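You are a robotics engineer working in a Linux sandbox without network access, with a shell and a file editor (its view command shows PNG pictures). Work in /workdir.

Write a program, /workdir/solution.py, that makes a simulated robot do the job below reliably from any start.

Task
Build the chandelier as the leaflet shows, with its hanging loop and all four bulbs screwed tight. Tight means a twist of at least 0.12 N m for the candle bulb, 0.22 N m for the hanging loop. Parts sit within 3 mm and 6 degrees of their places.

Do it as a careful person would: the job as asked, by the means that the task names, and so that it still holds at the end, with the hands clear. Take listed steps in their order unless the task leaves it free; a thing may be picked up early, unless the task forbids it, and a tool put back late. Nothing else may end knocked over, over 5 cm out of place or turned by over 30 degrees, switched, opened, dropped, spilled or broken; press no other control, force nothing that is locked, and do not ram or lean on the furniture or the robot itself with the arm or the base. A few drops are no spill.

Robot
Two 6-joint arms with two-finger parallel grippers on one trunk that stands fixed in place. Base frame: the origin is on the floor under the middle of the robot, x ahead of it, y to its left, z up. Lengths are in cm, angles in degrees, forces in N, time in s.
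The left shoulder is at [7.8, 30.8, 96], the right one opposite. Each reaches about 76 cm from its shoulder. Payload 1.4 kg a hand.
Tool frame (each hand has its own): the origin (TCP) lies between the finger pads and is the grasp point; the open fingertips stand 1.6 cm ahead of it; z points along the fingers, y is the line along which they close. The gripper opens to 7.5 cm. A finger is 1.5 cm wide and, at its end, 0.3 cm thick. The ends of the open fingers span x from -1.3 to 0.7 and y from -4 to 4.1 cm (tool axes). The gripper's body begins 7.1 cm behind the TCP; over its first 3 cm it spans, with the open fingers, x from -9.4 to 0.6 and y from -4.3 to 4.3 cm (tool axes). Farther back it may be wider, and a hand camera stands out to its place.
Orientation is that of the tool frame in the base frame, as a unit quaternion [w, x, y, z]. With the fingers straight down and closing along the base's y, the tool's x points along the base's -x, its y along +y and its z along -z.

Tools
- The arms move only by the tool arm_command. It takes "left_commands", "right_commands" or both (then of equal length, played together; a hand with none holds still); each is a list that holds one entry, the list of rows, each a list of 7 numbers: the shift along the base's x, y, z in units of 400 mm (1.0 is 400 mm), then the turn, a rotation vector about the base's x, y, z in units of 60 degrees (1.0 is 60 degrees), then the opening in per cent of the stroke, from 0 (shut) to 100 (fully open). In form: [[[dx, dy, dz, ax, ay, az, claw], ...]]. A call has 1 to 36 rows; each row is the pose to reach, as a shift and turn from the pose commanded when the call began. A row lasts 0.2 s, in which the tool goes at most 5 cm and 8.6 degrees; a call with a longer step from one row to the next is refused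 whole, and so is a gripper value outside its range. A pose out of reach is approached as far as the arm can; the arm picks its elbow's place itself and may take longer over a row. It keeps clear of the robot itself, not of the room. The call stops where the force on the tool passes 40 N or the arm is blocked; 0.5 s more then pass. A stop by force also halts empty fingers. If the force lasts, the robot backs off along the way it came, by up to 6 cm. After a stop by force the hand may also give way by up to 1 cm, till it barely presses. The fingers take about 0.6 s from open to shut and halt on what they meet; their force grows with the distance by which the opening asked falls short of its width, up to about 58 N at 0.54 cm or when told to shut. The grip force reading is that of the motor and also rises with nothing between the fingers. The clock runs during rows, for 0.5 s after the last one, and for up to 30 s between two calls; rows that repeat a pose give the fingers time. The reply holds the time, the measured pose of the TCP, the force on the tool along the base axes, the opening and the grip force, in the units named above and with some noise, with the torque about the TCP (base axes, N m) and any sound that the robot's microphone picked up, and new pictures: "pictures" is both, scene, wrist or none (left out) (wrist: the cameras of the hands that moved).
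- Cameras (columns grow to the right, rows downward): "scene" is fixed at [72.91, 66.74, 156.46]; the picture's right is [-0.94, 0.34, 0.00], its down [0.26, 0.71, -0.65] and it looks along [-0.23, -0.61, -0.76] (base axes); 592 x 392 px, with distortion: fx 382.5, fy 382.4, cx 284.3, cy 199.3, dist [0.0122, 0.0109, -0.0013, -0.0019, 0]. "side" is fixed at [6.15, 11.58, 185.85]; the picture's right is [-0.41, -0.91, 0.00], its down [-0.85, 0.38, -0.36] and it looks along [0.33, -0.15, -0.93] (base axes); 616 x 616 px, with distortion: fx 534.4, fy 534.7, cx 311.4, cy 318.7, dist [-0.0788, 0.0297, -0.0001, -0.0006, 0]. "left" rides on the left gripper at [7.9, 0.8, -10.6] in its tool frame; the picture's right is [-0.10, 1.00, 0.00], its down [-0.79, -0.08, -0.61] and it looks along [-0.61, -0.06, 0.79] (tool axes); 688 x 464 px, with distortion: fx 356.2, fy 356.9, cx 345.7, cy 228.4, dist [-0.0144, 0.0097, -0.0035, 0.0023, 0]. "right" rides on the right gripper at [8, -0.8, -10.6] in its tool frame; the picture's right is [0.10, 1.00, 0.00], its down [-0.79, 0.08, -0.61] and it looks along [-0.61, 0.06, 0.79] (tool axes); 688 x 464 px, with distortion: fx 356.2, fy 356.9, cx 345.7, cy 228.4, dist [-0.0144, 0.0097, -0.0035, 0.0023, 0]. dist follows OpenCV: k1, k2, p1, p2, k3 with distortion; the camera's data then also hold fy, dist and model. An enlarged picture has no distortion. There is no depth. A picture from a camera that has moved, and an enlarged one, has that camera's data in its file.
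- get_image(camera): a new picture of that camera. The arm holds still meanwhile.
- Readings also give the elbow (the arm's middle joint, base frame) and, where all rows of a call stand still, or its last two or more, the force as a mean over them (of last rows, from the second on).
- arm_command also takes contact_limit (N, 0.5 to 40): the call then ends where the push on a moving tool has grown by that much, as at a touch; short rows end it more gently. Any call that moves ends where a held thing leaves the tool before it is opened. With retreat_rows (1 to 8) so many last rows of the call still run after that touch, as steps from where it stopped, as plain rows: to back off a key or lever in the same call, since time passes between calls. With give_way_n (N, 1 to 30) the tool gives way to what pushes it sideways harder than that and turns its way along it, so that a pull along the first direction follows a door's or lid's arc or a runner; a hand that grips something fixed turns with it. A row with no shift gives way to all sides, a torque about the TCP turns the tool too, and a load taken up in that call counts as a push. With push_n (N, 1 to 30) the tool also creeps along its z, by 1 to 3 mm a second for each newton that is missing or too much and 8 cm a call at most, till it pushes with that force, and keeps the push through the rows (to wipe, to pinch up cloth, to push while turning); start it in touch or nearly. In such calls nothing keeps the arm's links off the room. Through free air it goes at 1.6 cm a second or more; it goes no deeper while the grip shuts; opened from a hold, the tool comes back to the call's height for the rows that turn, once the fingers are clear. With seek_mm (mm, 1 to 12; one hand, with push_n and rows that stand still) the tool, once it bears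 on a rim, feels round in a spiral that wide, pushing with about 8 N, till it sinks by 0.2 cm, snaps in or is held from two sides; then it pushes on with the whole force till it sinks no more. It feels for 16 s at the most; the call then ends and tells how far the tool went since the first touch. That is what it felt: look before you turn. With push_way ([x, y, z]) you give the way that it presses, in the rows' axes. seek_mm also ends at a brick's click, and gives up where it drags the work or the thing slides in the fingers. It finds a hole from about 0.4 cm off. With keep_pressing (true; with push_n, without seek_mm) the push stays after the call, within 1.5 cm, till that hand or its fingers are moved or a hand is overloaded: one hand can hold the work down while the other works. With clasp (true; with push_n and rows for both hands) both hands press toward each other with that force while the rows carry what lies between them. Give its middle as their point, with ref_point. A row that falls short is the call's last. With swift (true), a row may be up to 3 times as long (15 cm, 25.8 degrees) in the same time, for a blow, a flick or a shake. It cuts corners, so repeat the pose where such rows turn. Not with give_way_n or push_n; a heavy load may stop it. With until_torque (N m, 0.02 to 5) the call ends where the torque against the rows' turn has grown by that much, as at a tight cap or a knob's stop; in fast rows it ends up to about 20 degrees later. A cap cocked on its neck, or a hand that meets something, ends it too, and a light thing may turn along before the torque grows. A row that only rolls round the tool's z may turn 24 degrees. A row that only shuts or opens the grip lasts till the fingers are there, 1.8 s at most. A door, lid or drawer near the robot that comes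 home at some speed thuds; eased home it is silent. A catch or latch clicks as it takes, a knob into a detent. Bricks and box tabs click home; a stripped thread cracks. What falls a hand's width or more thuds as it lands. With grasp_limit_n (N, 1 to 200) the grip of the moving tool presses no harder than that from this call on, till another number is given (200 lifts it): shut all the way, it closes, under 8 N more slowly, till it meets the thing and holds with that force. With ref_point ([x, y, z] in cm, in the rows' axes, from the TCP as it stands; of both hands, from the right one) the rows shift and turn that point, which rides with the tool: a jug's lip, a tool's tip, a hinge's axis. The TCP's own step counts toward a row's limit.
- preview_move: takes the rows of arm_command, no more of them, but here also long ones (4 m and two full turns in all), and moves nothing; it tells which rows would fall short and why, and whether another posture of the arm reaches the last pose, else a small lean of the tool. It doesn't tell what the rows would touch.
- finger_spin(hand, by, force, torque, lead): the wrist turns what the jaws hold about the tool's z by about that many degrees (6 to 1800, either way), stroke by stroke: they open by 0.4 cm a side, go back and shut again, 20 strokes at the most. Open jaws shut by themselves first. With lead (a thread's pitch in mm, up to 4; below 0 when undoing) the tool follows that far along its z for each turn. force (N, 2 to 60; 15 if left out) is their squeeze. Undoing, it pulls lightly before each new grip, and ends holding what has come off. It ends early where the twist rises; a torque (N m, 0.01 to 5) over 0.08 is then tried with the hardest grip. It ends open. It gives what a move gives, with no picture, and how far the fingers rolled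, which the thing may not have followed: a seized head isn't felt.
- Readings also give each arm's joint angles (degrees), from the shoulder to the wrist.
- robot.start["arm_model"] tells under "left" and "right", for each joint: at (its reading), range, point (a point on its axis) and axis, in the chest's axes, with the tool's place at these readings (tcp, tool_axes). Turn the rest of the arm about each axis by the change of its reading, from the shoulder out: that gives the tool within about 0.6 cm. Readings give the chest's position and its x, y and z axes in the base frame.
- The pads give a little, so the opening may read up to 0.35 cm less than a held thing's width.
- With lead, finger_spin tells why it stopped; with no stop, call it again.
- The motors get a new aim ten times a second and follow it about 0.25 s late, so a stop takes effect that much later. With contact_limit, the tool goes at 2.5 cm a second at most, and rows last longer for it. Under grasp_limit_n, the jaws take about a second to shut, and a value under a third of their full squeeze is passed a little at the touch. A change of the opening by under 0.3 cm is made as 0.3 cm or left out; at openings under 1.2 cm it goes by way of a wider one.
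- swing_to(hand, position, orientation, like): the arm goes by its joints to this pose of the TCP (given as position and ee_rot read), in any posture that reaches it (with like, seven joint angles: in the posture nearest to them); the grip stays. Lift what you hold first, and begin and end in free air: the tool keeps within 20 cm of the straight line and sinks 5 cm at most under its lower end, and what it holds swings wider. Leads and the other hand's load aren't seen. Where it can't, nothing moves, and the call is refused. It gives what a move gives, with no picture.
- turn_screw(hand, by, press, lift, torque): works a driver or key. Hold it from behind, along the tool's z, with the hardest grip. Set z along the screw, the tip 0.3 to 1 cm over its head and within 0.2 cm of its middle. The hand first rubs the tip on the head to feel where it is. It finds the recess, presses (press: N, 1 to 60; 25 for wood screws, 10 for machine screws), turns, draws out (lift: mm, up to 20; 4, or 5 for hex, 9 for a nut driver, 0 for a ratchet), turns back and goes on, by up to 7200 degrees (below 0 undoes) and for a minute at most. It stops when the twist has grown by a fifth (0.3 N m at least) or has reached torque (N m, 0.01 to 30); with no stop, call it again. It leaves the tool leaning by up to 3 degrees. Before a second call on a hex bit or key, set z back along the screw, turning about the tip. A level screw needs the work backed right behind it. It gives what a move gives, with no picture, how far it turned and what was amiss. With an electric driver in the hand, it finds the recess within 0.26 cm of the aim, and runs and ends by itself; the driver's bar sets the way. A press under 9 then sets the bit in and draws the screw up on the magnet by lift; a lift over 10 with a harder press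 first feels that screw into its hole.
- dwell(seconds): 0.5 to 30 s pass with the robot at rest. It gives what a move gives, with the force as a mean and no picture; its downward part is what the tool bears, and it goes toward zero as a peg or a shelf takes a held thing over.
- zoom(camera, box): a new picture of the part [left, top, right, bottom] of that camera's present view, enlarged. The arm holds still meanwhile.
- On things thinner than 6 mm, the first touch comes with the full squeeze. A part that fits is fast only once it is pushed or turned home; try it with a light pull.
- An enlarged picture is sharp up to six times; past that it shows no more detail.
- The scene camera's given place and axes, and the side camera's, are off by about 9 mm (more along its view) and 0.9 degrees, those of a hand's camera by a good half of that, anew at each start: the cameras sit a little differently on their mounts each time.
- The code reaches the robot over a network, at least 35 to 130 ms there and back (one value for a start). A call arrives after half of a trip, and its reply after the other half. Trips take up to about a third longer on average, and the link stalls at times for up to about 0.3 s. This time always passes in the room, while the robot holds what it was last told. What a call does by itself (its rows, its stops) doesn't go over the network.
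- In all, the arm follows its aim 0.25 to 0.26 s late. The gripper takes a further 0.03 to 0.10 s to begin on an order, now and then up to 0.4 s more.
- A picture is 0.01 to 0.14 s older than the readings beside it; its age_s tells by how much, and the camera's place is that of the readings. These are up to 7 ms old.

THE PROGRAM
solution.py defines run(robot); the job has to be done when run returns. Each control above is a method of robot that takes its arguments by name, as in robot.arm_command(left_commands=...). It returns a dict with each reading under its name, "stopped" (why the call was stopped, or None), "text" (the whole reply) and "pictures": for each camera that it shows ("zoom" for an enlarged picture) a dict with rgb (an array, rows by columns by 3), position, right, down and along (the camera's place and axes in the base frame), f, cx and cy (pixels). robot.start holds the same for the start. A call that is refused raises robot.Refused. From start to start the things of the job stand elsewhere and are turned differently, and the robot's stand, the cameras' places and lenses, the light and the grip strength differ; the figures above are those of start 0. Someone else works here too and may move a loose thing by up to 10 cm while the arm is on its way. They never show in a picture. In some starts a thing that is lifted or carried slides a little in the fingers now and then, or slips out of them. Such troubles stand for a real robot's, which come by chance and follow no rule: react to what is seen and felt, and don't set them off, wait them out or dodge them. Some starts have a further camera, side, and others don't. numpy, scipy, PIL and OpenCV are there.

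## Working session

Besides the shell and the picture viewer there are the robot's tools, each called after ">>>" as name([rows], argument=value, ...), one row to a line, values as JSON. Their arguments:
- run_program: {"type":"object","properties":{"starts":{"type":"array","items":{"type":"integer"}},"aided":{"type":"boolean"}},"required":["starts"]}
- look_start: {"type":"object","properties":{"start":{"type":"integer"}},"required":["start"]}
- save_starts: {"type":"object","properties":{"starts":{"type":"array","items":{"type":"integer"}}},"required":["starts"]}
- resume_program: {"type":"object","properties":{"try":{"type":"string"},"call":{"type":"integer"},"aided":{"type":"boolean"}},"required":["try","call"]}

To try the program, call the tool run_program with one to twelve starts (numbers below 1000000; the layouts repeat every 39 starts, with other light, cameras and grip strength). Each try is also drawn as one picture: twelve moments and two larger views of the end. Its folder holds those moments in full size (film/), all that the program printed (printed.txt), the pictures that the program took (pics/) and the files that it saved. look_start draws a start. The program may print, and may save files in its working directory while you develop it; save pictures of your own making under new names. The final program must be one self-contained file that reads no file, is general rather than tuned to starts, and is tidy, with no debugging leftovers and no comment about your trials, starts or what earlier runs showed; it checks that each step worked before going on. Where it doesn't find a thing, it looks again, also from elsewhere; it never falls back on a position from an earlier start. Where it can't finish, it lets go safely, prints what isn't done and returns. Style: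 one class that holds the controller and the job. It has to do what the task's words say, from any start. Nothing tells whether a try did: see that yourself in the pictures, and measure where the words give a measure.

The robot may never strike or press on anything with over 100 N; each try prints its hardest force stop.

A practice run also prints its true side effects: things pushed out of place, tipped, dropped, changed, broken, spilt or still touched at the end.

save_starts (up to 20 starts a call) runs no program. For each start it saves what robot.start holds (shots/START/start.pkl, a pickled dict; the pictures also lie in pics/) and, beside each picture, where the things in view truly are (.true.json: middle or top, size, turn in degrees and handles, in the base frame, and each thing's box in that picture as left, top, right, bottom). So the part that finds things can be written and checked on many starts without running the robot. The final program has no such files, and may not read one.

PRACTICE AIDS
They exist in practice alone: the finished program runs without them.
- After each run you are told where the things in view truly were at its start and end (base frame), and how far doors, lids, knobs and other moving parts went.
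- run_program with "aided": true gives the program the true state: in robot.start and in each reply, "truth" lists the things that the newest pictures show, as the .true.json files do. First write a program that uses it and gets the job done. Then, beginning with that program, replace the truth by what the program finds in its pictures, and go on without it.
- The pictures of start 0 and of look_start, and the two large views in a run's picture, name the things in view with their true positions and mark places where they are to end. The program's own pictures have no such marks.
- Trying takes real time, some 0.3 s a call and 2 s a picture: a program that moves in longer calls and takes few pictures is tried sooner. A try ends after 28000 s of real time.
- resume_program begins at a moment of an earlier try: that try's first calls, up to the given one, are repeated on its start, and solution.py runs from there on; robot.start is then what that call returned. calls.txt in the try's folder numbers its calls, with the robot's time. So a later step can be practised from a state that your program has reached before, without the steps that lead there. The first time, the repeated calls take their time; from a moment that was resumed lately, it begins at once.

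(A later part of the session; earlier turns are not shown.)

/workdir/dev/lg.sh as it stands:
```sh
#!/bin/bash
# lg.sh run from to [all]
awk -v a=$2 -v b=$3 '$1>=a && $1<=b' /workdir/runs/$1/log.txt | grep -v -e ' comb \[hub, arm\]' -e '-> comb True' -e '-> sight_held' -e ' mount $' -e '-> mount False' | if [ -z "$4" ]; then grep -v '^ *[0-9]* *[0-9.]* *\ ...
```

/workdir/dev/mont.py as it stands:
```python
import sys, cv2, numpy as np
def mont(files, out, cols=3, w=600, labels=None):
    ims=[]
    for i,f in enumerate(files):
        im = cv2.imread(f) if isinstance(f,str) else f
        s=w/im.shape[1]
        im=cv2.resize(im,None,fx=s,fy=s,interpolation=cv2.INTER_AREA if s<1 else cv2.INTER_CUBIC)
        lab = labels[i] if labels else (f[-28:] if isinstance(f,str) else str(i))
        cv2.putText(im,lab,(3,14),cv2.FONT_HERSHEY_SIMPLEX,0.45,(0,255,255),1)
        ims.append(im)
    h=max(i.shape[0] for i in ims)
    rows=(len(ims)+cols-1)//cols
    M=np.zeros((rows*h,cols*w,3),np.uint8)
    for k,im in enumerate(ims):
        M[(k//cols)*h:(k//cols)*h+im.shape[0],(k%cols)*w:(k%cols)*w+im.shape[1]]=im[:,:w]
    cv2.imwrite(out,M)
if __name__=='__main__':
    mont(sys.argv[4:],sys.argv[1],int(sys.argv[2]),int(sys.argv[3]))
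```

```bash
cd /workdir; W=170 dev/lg.sh 025_start2 176 212 all | grep -v -e '-> aim_at' ; python dev/mont.py dev/m1.png 2 1000 $(ls runs/025_start2/v01[89]*aim_at* | head -3) $(ls runs/025_start8/v012*aim_at* | head -2) $(ls runs/025_start13/v018*aim_at* | head -1)
```

```text
 176 370.0 fit height_of .73 share .78 [-.01 .07 .11 -.21 .08 .19]
 176 370.0 -> height_of .11 
 176 370.0 -> inspect .11 cpu .8
 176 370.0 mount
 176 370.0 -> choose {cost=7.61 item=arm@[28.94 21.12 80.71] seat=seat:arm-90 hand=left grasp=<[9.6 . 10.2] tilt 15 yaw -30> opening=4.16 drop=0.00 yaw=0.00} 
 176 370.0 take
 177 375.0 . l 18 [28.99 25.52 89.99] miss [.07 -.22 .4 -.34 .11 .12] [2. -3. .] op 4.18
 178 375.0 -> sight_loose True arm@[29.08 20.95 80.7] .8 
 179 376.4 . l 3 [29.01 25.58 86.52] miss [-.06 .02 .23 -.06 .34 .05] [1. 1. 2.] op 4.18
 180 377.8 . l 4 [29.1 25.5 84.98] miss [.01 -.09 .19 .03 .37 .01] [1. . 1.] op 4.18
 181 379.3 -> grip 1.68 
 182 381.1 . l 6 [29.21 25.53 92.76] miss [.09 -. .01 -.17 -.08 -.06] [-1. . -4.] op 1.68 tip [-4.31 19.35 8.4]
 182 381.1 insert
 183 387.9 . l 25 [22.64 -10.27 88.] miss [-.03 .13 -.24 .78 .15 .04] [-6. 8. -2.] op 1.68 tip [-4.66 -.06 3.71]
 183 387.9 feel_in
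 185 387.9 fit sight_held .68 share .61 [.02 -.03 -.32 .02 -.33 .01]
 185 387.9 fit sight_base .66 share .43 [-.15 .25 .04 .13 .1 -.14]
 186 390.1 . l 4 [21.91 -10.05 86.28] miss [.12 .06 -.03 .44 -.05 -.09] [4. -5. -1.] op 1.68 tip [.38 .12 1.02]
 188 390.1 fit sight_held .68 share .62 [.01 -. -.01 .03 -.02 .01]
 188 390.1 fit sight_base .73 share .41 [.23 -.06 -.04 .06 .14 .23]
 189 391.6 . l 2 [21.99 -10.22 85.95] miss [-.1 -.04 .19 .03 -.23 -.21] [-1. . 1.] op 1.68 tip [.37 .06 .73]
 190 393.2 . l 5 [22.04 -10.37 85.7] miss [-.15 -.24 .65 -.34 .08 -.06] F[-. -. -1.2] [-. -1. 3.] op 1.68 tip [.08 -.28 .39]
 190 393.2 tip [.08 -.28 .39]
 191 394.0 . l 1 [22. -10.2 85.79] miss [.01 .01 .04 -.01 .12 -.04] [3. -3. -2.] op 1.68 tip [.25 .02 .53]
 192 395.5 . l 4 [22.02 -10.37 85.47] miss [-.13 -.22 .42 -.45 .18 .19] F[-. -. -1.2] [-3. 4. 4.] op 1.68 tip [.07 -.25 .14]
 192 395.5 tip [.07 -.25 .14]
 193 396.4 . l 2 [22.01 -10.2 85.62] miss [-.02 -. -.14 .02 .12 .24] [-1. . -4.] op 1.68 tip [.18 .04 .35]
 194 397.6 . l 3 [22.1 -10.25 85.42] miss [.02 -.07 .37 -.07 -.12 .17] F[-. -. -1.2] [-. -1. 4.] op 1.68 tip [.26 -.05 .17]
 194 397.6 tip [.26 -.05 .17]
 195 401.4 . l 16 [22.78 -10.45 86.14] miss [-.24 -.37 .7 -.56 .2 .17] F[-. -. -1.2] [-1. -2. 3.] op 1.68 tip [-.31 -.44 -.09]
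 195 401.4 tip [-.31 -.44 -.09]
 196 402.4 . l 2 [22.81 -10.54 87.82] miss [.03 -.09 -.17 .1 .12 -.02] [2. -3. -4.] op 1.68 tip [-.13 -.39 1.59]
 196 402.4 feel_in
 198 402.4 fit sight_held .74 share .65 [-.7 -. -1.06 . -5.56 .]
 198 402.4 fit sight_base .76 share .42 [.08 .26 -. .29 .18 .22]
 199 404.3 . l 3 [22.24 -9.92 86.27] miss [.04 .07 -. .09 -.31 .05] [6. -8. -2.] op 1.68 tip [.31 .09 1.05]
 201 404.3 fit sight_held .70 share .58 [-. -. .01 .02 .01 .01]
 201 404.3 fit sight_base .74 share .35 [-.06 -.18 -.05 .1 .21 .08]
 202 406.3 . l 3 [22.18 -10.15 86.17] miss [.04 .04 .43 -.09 -.09 -.1] [-3. 5. .] op 1.68 tip [.31 .02 .93]
 203 408.1 . l 6 [22.05 -10.25 85.88] miss [-.08 -.07 .85 -.25 .36 .03] F[-. -. -1.2] [-. 1. 5.] op 1.68 tip [.11 -.09 .57]
 203 408.1 tip [.11 -.09 .57]
 204 411.9 . l 16 [22.61 -10.33 86.33] miss [-.38 -.22 .91 -.28 1.06 .47] F[-. -. -1.2] [-4. 4. 3.] op 1.68 tip [-.45 -.1 .05]
 204 411.9 tip [-.45 -.1 .05]
 205 412.9 . l 2 [22.65 -10.46 87.67] miss [.09 -.11 -.33 .01 .11 .11] [-1. 2. -4.] op 1.68 tip [-.46 -.24 1.38]
 205 412.9 feel_in
 207 412.9 fit sight_held .78 share .67 [-.67 -.01 -.78 -.06 -4.97 -.04]
 207 412.9 fit sight_base .77 share .33 [-.01 .16 -.09 .03 .31 -.05]
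 208 414.7 . l 3 [22.03 -10.09 86.5] miss [-.02 -.08 .03 .07 -.11 .17] [7. -9. -1.] op 1.68 tip [.12 -.11 1.05]
 210 414.7 fit sight_held .77 share .60 [-.03 .01 .07 -.05 .1 -.05]
 210 414.7 fit sight_base .76 share .31 [-.03 -.11 -.03 .03 .27 .03]
 211 416.3 . l 2 [22.01 -10.05 86.14] miss [.03 .08 .05 .16 .12 -.08] [-. . 4.] op 1.68 tip [.27 .1 .55]
 212 417.7 . l 4 [21.94 -10.17 86.12] miss [-.11 -.06 .73 .04 -.01 -.22] F[-. -. -1.2] [1. -1. 4.] op 1.68 tip [.15 -.08 .53]
 212 417.7 tip [.15 -.08 .53]
```

View /workdir/dev/m1.png

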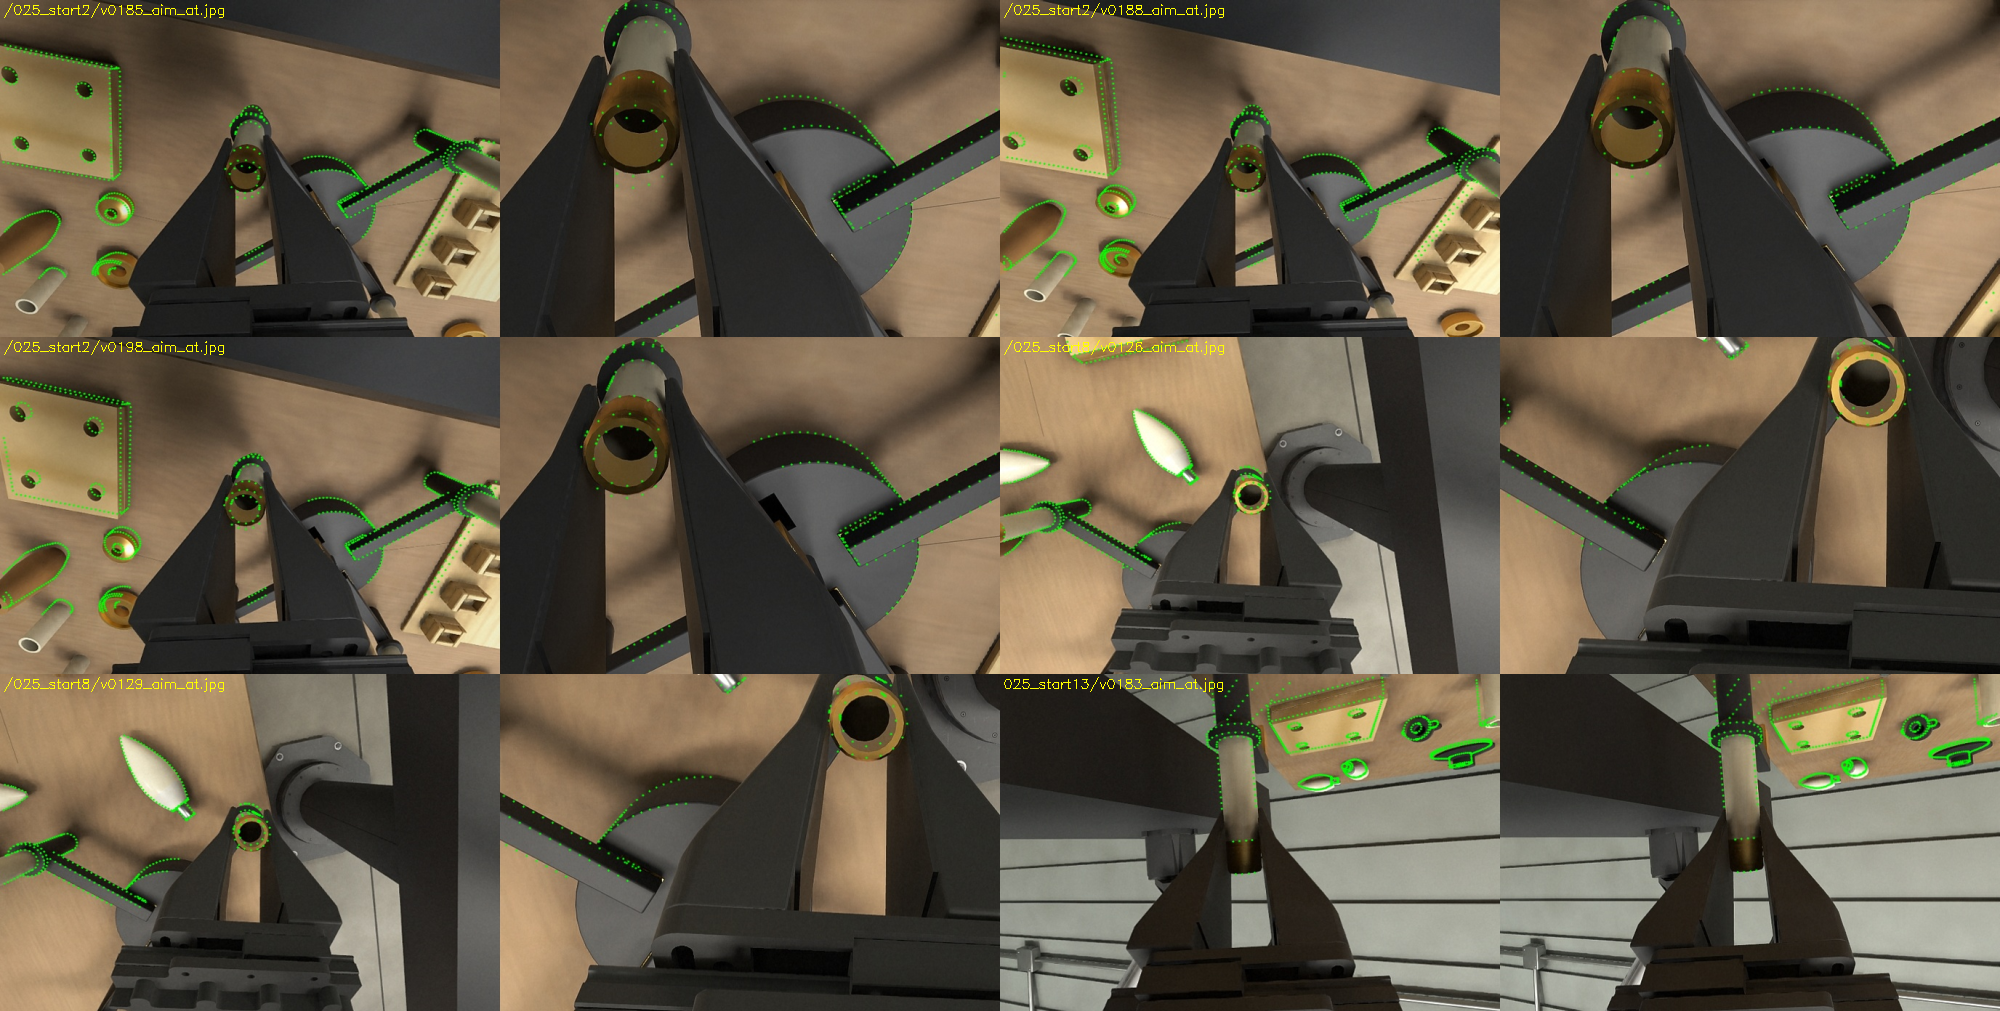

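```bash
cd /workdir; W=170 dev/lg.sh 025_start0 258 290 all | grep -v -e '-> aim_at' -e '^[0-9 .]* tip' | tail -n +4 | head -42; python dev/mont.py dev/m1.png 2 900 $(ls runs/025_start0/v02[6-9]*.jpg | tail -5) $(ls runs/025_start5/v02[345]*height*.jpg | head -1)
```

```text
 258 483.0 -> inspect .06 cpu .5
 258 483.0 -> mount True cpu 2.2
 258 483.0 mount
 258 483.0 -> choose {cost=5.55 item=loop@[40.42 -53.03 75.03] seat=seat:loop0 hand=right grasp=<[-. .5 .92] tilt 82 yaw 90> opening=5.12 drop=0.75 yaw=60.00} 
 258 483.0 take
 259 489.0 . r 23 [39.29 -54.22 80.32] miss [-.26 .25 -.19 .45 .42 .1] [-6. 2. 2.] op 5.09
 260 489.0 -> sight_loose True loop@[40.29 -53.06 75.04] .52 
 261 490.4 . r 2 [39.38 -54.32 77.6] miss [-.04 .18 .07 .21 .05 .18] [-1. . 2.] op 5.09
 262 491.7 . r 4 [39.3 -54.34 75.92] miss [-.12 .17 -.11 .35 .24 .12] [-1. 1. 2.] op 5.09
 263 493.6 -> grip 2.80 
 264 495.0 . r 4 [39.33 -54.64 80.63] miss [.08 -.05 -.03 -.06 -.28 .16] [2. . -3.] op 2.8 tip [1.21 -55.52 -11.84]
 264 495.0 insert
 265 501.1 . r 27 [37.04 -.08 95.39] miss [.25 -.17 .08 .08 .02 -.18] [. . .] op 2.78 tip [-.12 .09 1.98]
 265 501.1 feel_in
 267 501.1 fit sight_held .66 share 1.01 [-.4 -.05 -.21 .59 -.01 -1.96]
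 268 502.9 . r 3 [36.97 .17 93.95] miss [.02 -.07 -.04 -.19 .43 -.32] [1. -. 2.] op 2.78 tip [-.31 .27 .95]
 270 502.9 fit sight_held .65 share 1.02 [-. -.04 . .35 .25 -.97]
 271 504.4 . r 2 [36.92 .16 93.45] miss [-.02 -.11 -.03 -.06 .11 -.08] [1. 2. 2.] op 2.78 tip [-.19 .06 .47]
 272 505.8 . r 4 [36.87 .1 92.68] miss [-.05 -.2 -.1 -.13 .1 -.09] F[-. -. -1.2] [. -2. 2.] op 2.78 tip [-.22 -.02 -.3]
 273 506.9 . r 3 [36.93 .2 93.43] miss [.03 -.11 -.05 -.06 .04 -.1] [. . -5.] op 2.78 tip [-.14 .06 .45]
 274 508.3 . r 4 [36.92 .1 92.7] miss [-.07 -.11 -.08 -.65 .21 -.05] F[-. -. -1.2] [. -1. 3.] op 2.78 tip [-.25 .06 -.29]
 275 512.0 . r 16 [37.19 -.17 92.22] miss [-.12 -.05 -.08 -.95 -.14 -.1] F[. -. -1.2] [-3. -2. 2.] op 2.77 tip [.03 -.22 -.78]
 275 512.0 -> feel_in <[37.45 -.16 91.16] tilt 0 yaw 45> cpu 1.0
 276 513.0 . r 1 [37.06 -.09 92.25] miss [-.13 .08 .03 -.13 -.18 .17] F[-. -. -.5] [-2. -4. 3.] op 2.77 tip [-.1 -.14 -.75]
 277 514.0 -> grip 3.97 
 278 515.7 . r 6 [35.97 -.59 94.66] miss [-1.31 -.49 -5.05 -5.74 6.75 2.12] [5. 6. -15.] op 3.78
 278 515.7 finish
 278 515.7 inspect
 279 515.7 fit sight_base .12 share .13 [.06 .06 .02 .01 .09 -.22]
 280 520.4 . r 13 [35.85 -.68 102.68] miss [.02 .13 .17 .55 .04 -.65] [1. 1. .] op 3.76
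 281 520.4 fit sight_base .09 share .17 [-.04 -.12 .04 . .01 -.2]
 281 520.4 find_chandelier
 282 523.3 . r 10 [29.95 -.88 96.75] miss [.2 .13 .37 .27 -.53 -.35] [4. 2. 1.] op 3.76
 283 523.3 fit sight_base .22 share .80 [.02 -.49 .02 .06 . 40.05]
 284 530.9 . r 11 [32.21 -10.17 101.37] miss [-.02 -. .1 .19 -.03 -.19] [4. 3. 2.] op 3.76
 285 530.9 fit sight_base .30 share .81 [-.11 -.38 .02 .09 -.05 44.84]
 286 539.2 . r 11 [29.29 -1.74 97.77] miss [.03 -.05 .1 -.24 -. .06] [. -2. -1.] op 3.76
 287 539.2 -> find_chandelier EXC cpu 11.3
 287 539.2 -> inspect EXC cpu 12.6
 287 539.2 -> finish EXC cpu 12.6
 287 539.2 -> mount EXC cpu 14.5
 287 539.2 Traceback (most recent call last):
```

View /workdir/dev/m1.png

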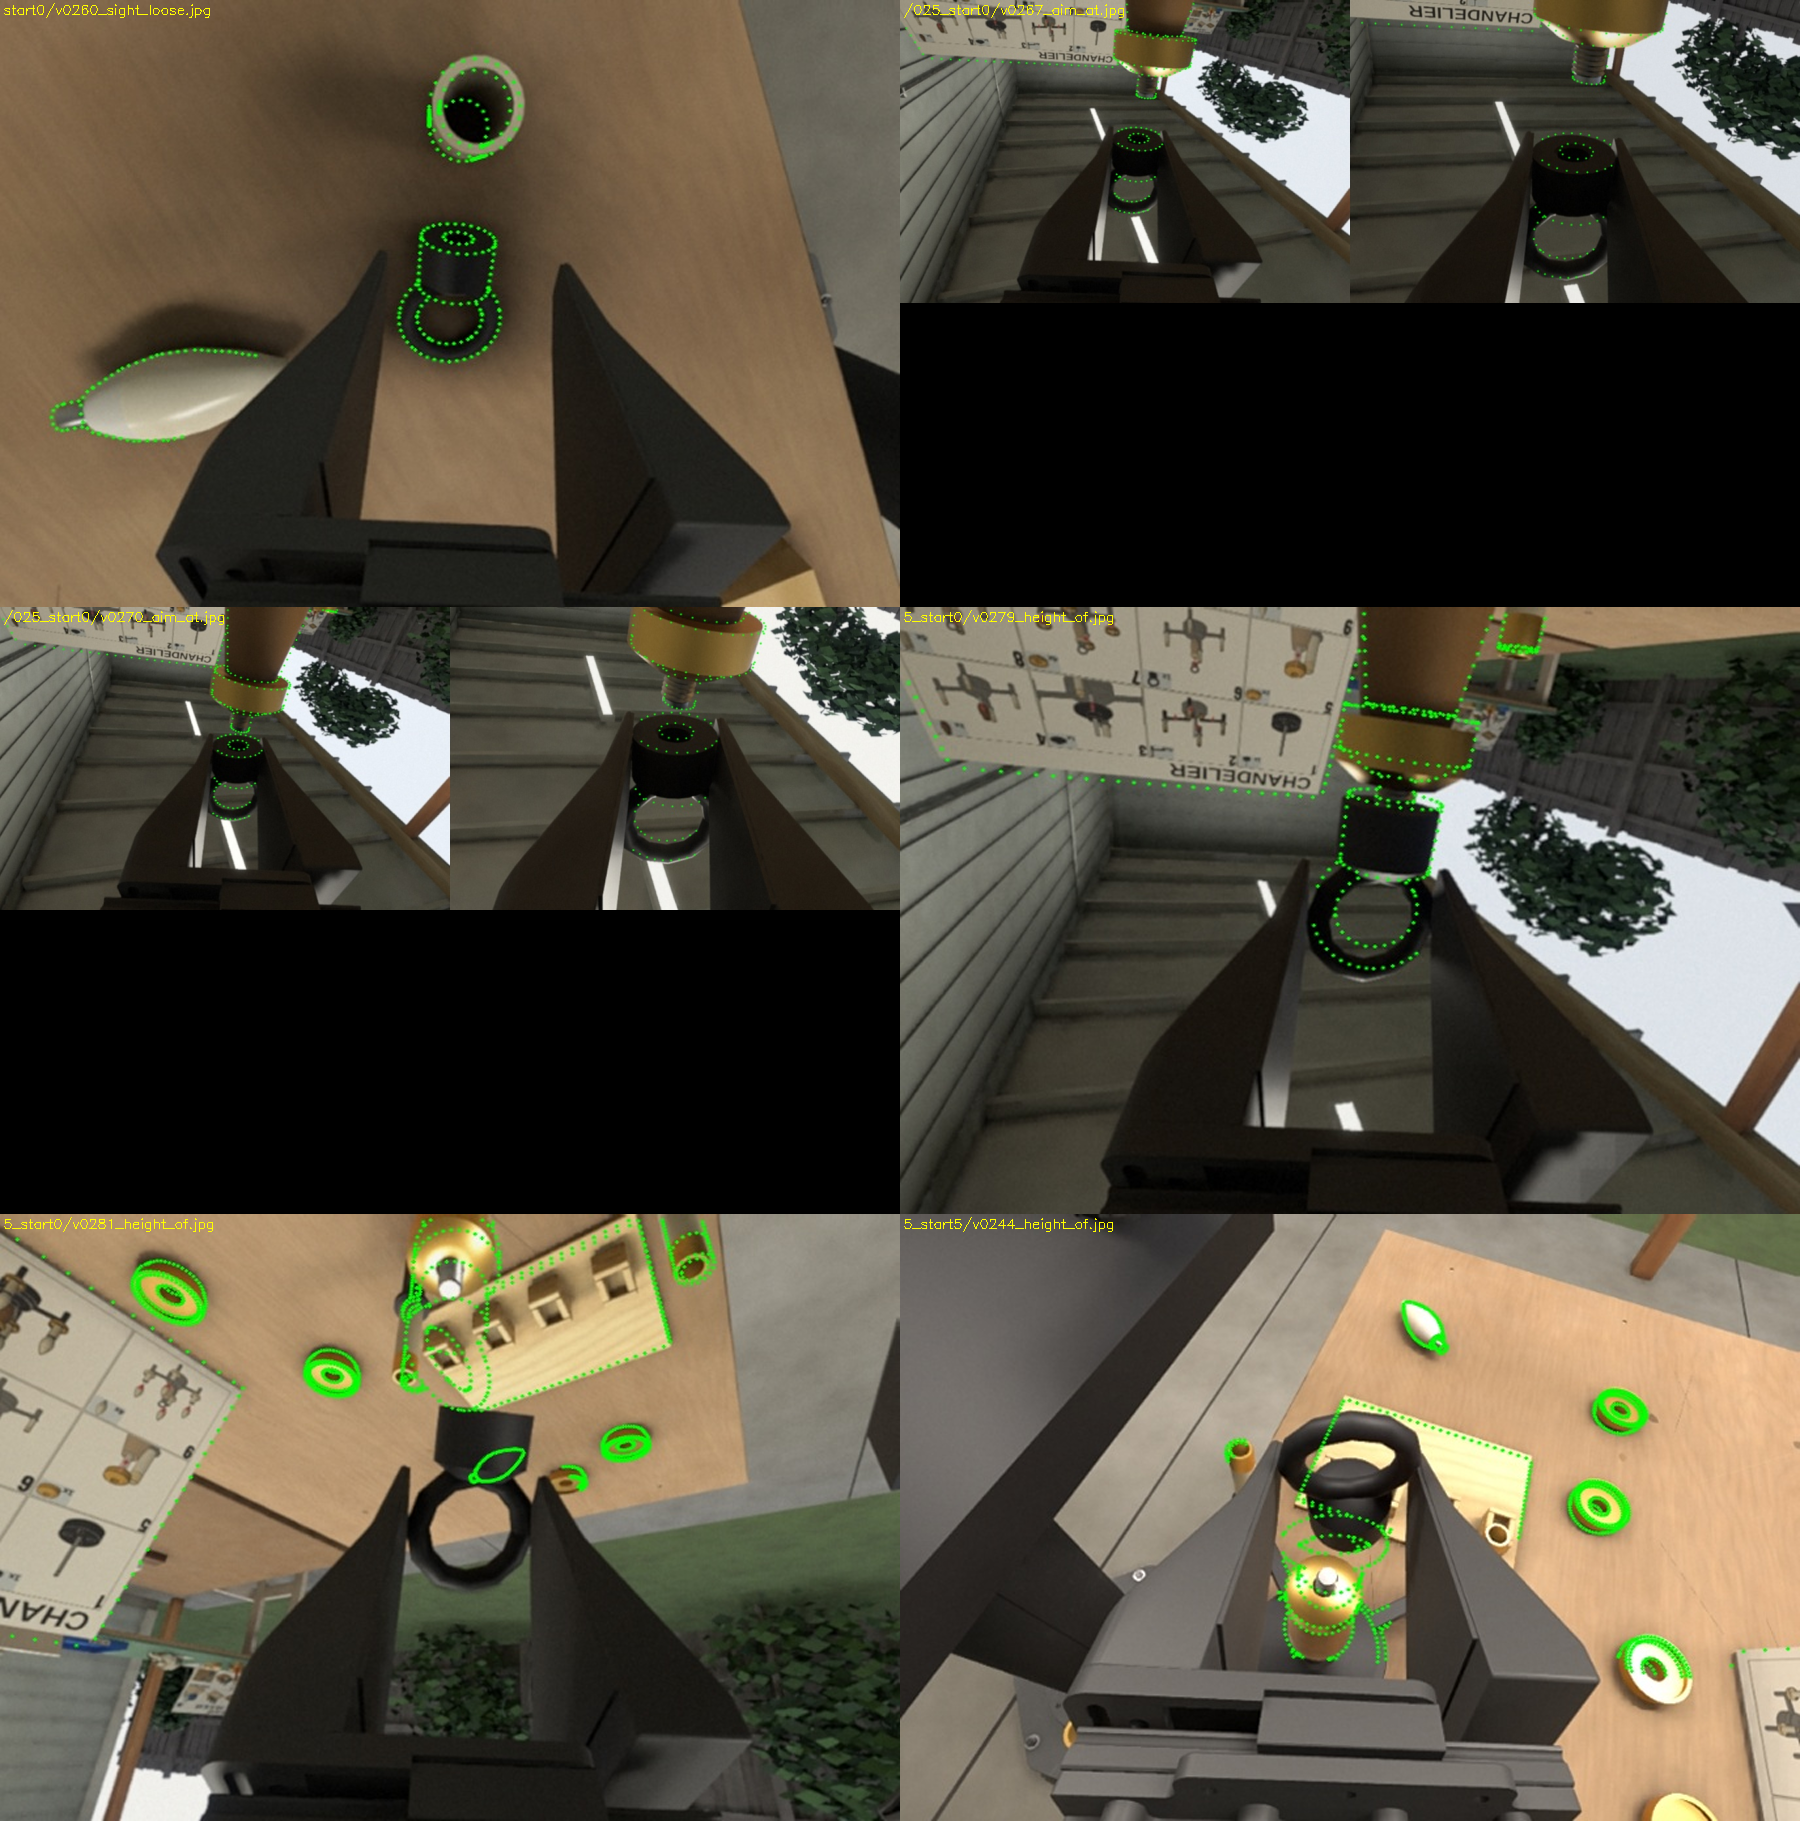

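```bash
cd /workdir; export W=160; dev/lg.sh 025_start1 188 216 | grep -v -e 'choose_s' -e grip; echo; dev/lg.sh 025_start1 263 271 all | tail -n +6 | head -16; echo;  dev/lg.sh 025_start9 206 226 | grep -e fit -e PRINT | tail -n +3; python dev/mont.py dev/m1.png 2 900 $(ls runs/025_start1/v020*aim*.jpg | head -1) $(ls runs/025_start9/v021*aim*.jpg | head -1) $(ls runs/025_start2/v033*aim*.jpg | head -1) $(ls runs/025_start0/v020*aim*.jpg | head -1)  runs/025_start1/v026[5-9]*loose*
```

```text
 188 385.2 fit sight_base .59 share .23 [-.16 -.14 . .01 .03 .83]
 188 385.2 fit height_of .74 share .65 [.01 .02 .1 .02 .19 -.28]
 188 385.2 -> height_of .10 
 188 385.2 -> inspect .10 
 188 385.2 -> mount True cpu 4.1
 188 385.2 mount
 188 385.2 -> choose {cost=2.16 item=cover@[42.2 -58.9 75.5] seat=seat:cover0 hand=right grasp=<[.13 .13 3.08] tilt 15 yaw -135> opening=5.60 drop=4.40 yaw=-150
 188 385.2 take
 190 391.9 -> sight_loose True cover@[42.21 -59.05 75.46] .83 
 194 398.4 ! stopped in row 4 (right hand): the held thing left the tool; the commanded pose is now the measured one stopped in row 4 (right hand): the held thi
 194 398.4 -> take SETBACK the right arm was stopped: stopped in row 4 (right hand): the held thing cpu .8
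 194 398.4 -> mount SETBACK the right arm was stopped: stopped in row 4 (right hand): the held thing cpu .8
 194 398.4 PRINT Setback: the right arm was stopped: stopped in row 4 (right hand): the held thing left the tool; the commanded pose is now the measured one.
 195 399.2 comb [hub cover] [42.46 -59.36 80.46] True
 197 401.6 mount
 197 401.6 -> choose {cost=3.17 item=cover@[42.63 -59.26 75.5] seat=seat:cover0 hand=right grasp=<[-.41 -.11 2.96] tilt 38 yaw -165> opening=5.60 drop=4.40 yaw=
 197 401.6 take
 199 404.7 -> sight_loose True cover@[42.65 -59.27 75.58] .82 
 203 410.8 insert
 204 416.3 feel_in
 206 416.3 fit sight_held .88 share 1.75 [.53 .04 .53 -.08 -2.02 .11]
 206 416.3 fit sight_base .15 share .36 [-.01 .06 -.03 -.03 -.12 -.07]
 206 416.3 -> aim_at SETBACK the seat of the hub cover is not where it was cpu .6
 206 416.3 -> feel_in SETBACK the seat of the hub cover is not where it was cpu .7
 206 416.3 -> insert SETBACK the seat of the hub cover is not where it was cpu 1.0
 206 416.3 -> mount SETBACK the seat of the hub cover is not where it was cpu 1.3
 206 416.3 PRINT Setback: the seat of the hub cover is not where it was.
 207 418.0 set_down
 209 423.4 fit sight_held .85 share .88 [. -. .01 -. .03 .]
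 214 428.3 -> sight_loose True cover@[42.49 -59.05 75.58] .81 
 214 428.3 mount
 214 428.3 find_chandelier
 216 433.6 fit sight_base .60 share .65 [-.13 -.01 -.07 .15 -.08 45.41]
 216 433.6 fit sight_base .66 share .28 [.04 .12 .01 -.01 -.02 .25]
 216 433.6 fit sight_base .66 share .91 [.06 -.04 -.02 .03 -.07 .29]
 216 433.6 fit sight_base .49 share .19 [-.04 -.07 .01 -.01 -.01 -.38]
 216 433.6 fit sight_base .71 share .67 [-.02 .08 -.07 .09 -.03 -1.15]
 216 433.6 -> choose {cost=2.93 item=cover@[42.49 -59.05 75.58] seat=seat:cover0 hand=right grasp=<[.16 .09 3.08] tilt 15 yaw -150> opening=5.60 drop=4.40 yaw=-
 216 433.6 take

 264 519.7 . r 27 [71.41 -37.64 79.8] miss [-.13 .09 -.51 .02 .14 .23] [-8. . 2.] op 4.66
 265 519.7 -> sight_loose True collar@[72.77 -37.77 74.68] .69 
 266 521.1 . r 2 [72.38 -37.5 77.25] miss [.2 -.08 .09 -.12 -.61 -.18] [-16. . 1.] op 4.66
 267 522.5 . r 4 [72.03 -37.4 75.3] miss [-.12 .02 -.39 -.01 .26 .02] [-. 1. 3.] op 4.67
 268 523.5 . r 1 [72.33 -37.3 76.65] miss [.17 .12 .98 -.07 -.2 .19] [13. -1. -3.] op 4.66
 268 523.5 -> take SETBACK the fingers do not get down beside the brass collar 
 268 523.5 -> mount SETBACK the fingers do not get down beside the brass collar cpu .6
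 268 523.5 PRINT Setback: the fingers do not get down beside the brass collar.
 269 524.8 . r 3 [72.14 -37.28 79.52] miss [-.18 .03 -.29 -.04 .27 -.04] [-2. . -3.] op 4.66
 269 524.8 mount
 269 524.8 -> choose {cost=9.60 item=collar@[72.77 -37.77 74.68] seat=seat:collar0 hand=right grasp=<[-.61 .35 1.81] tilt 45 yaw 150> opening=4.70 drop=0.40 yaw
 269 524.8 take
 270 525.8 . r 1 [72.45 -37.32 81.09] miss [.27 .1 .94 .01 -.9 -.03] [12. -. -2.] op 4.66
 271 525.8 -> sight_loose True collar@[73.92 -37.92 74.82] .71 
 271 525.8 -> take SETBACK the right arm cannot reach its aim 
 271 525.8 -> mount SETBACK the right arm cannot reach its aim 

 216 434.0 fit sight_held .86 share 1.65 [.04 .07 -.18 .15 .22 -.21]
 216 434.0 fit sight_base .30 share .39 [-.05 -.05 .07 -.11 -.17 .26]
 216 434.0 PRINT Setback: the seat of the hub cover is not where it was.
 219 440.5 fit sight_held .84 share .82 [. -. .01 -.01 .01 .01]
 226 450.6 fit sight_base .62 share .85 [.09 .1 .09 .16 -.05 45.05]
 226 450.6 fit sight_base .60 share .92 [.04 .13 -.02 -.02 .02 -.16]
 226 450.6 fit sight_base .75 share .23 [.02 .05 . .04 -.02 .46]
 226 450.6 fit sight_base .68 share .91 [.07 -.02 -.03 .08 .03 .23]
 226 450.6 fit sight_base .56 share .62 [.2 .15 .01 .05 .02 -.18]
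```

View /workdir/dev/m1.png

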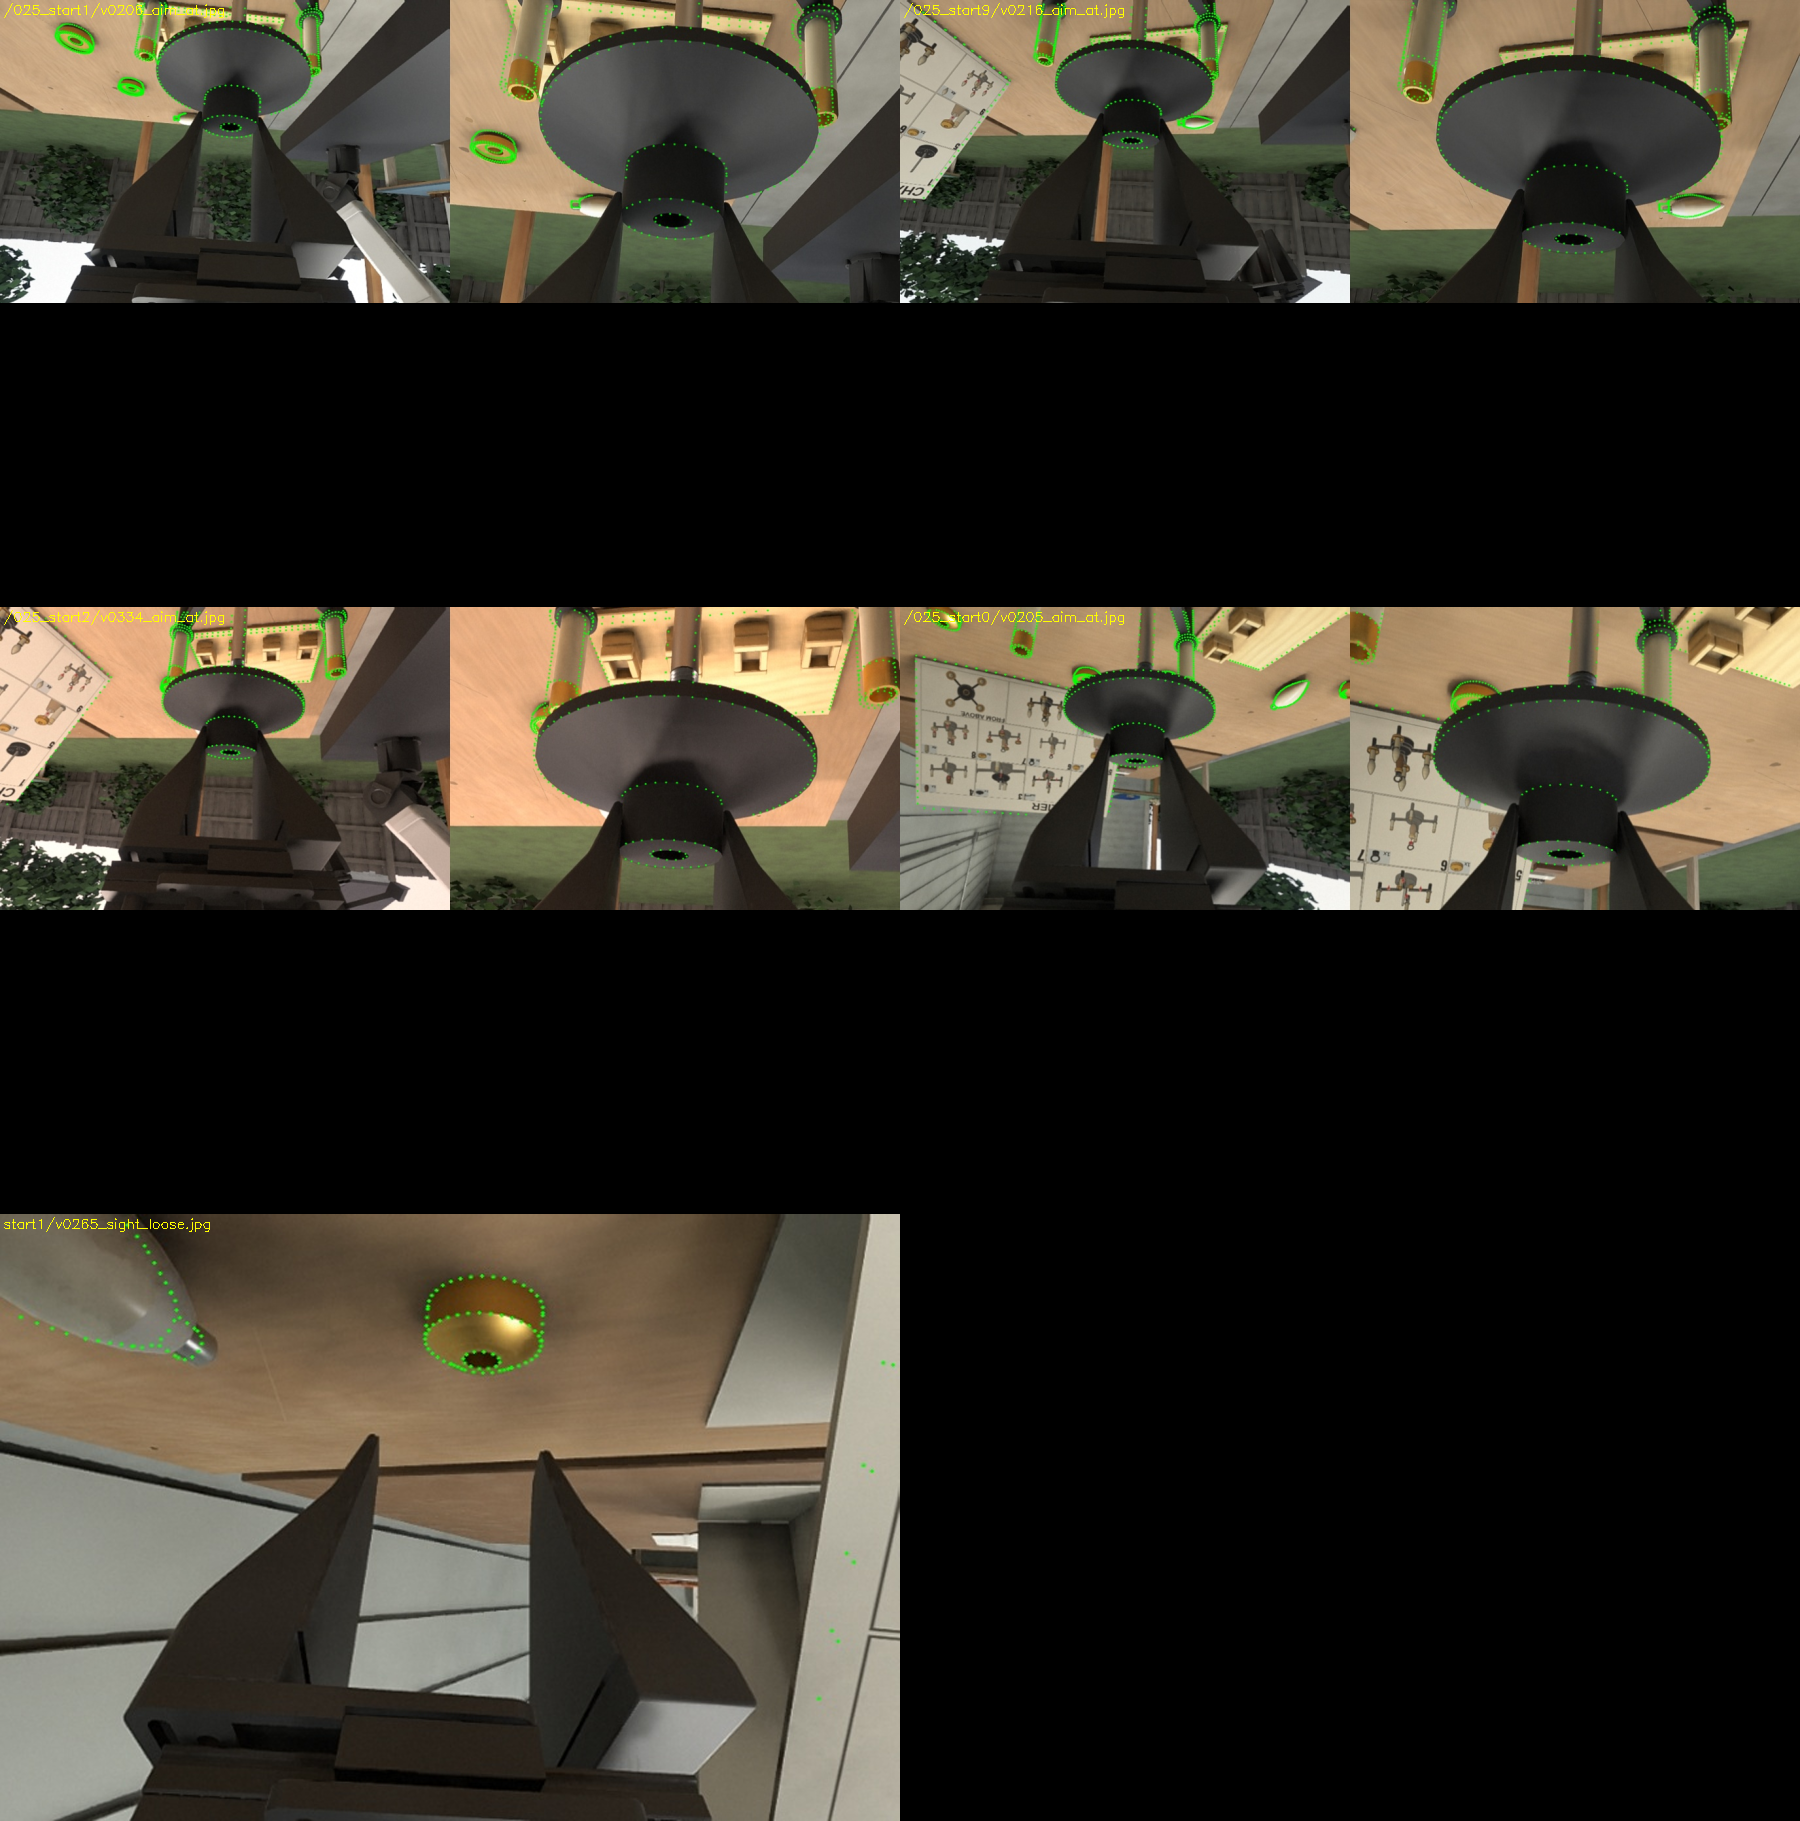

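```bash
cd /workdir; ls; wc -l src/*; cat dev/build.py; ls dev; ls runs | tail -20; df -h /workdir | tail -1
```

```text
dev
pics
runs
shots
solution.py
src
src_old
start0
    84 src/a_geom.py
   183 src/b_shape.py
   215 src/c_see.py
   127 src/d_arm.py
   173 src/e_parts.py
   267 src/f_map.py
   119 src/g_room.py
   169 src/h_control.py
   209 src/i_look.py
   217 src/j_plan.py
   228 src/k_skills.py
   132 src/l_job.py
  2123 total
import glob,sys
def source(): return ''.join(open(f).read().rstrip('\n')+'\n\n\n' for f in sorted(glob.glob('/workdir/src/*.py'))).replace('\n\n\n    ','\n\n    ').rstrip('\n')+'\n'
def devsource(): return source()+'\n\n'+open('/workdir/dev/tail.py').read()
if __name__=='__main__':
    s=source() if sys.argv[1:]==['final'] else devsource()+'\n'.join(sys.argv[1:])+'\n'
    compile(s,'solution.py','exec');open('/workdir/solution.py','w').write(s)
CAL.pkl
P.json
P2.json
__pycache__
base.py
build.py
cal1.pkl
cal1.py
cal1b.pkl
cal2.py
cal3.py
cal4.py
d1.py
e1.py
e10.py
e11.py
e12.py
e13.py
e14.py
e2.py
e3.py
e4.py
e5.py
e6.py
e7.py
e8.py
e9.py
ed.py
fr1.py
h1.py
h2.py
h3.py
k1.py
k2.py
kin0.py
lag1.py
lag2.py
lag3.py
lg.sh
lib.py
m1.png
m1.py
m2.png
m2.py
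m3.py
meas1.pkl
meas1.py
mock.py
mont.py
rp.py
sd1.py
shapes0.py
st.py
survey.pkl
t1.py
t2.py
t3.py
t4.py
t5.py
t6.py
t7.py
t8.py
tail.py
v1.py
v2.py
v3.py
v4.py
vis.py
x1.py
021_start0
022_start3
022_start9
023_start9
024_start0
024_start1
024_start13
024_start2
024_start3
024_start5
024_start8
024_start9
025_start0
025_start1
025_start13
025_start2
025_start3
025_start5
025_start8
025_start9
/dev/vda        252G  4.0G   78G   5% /
```

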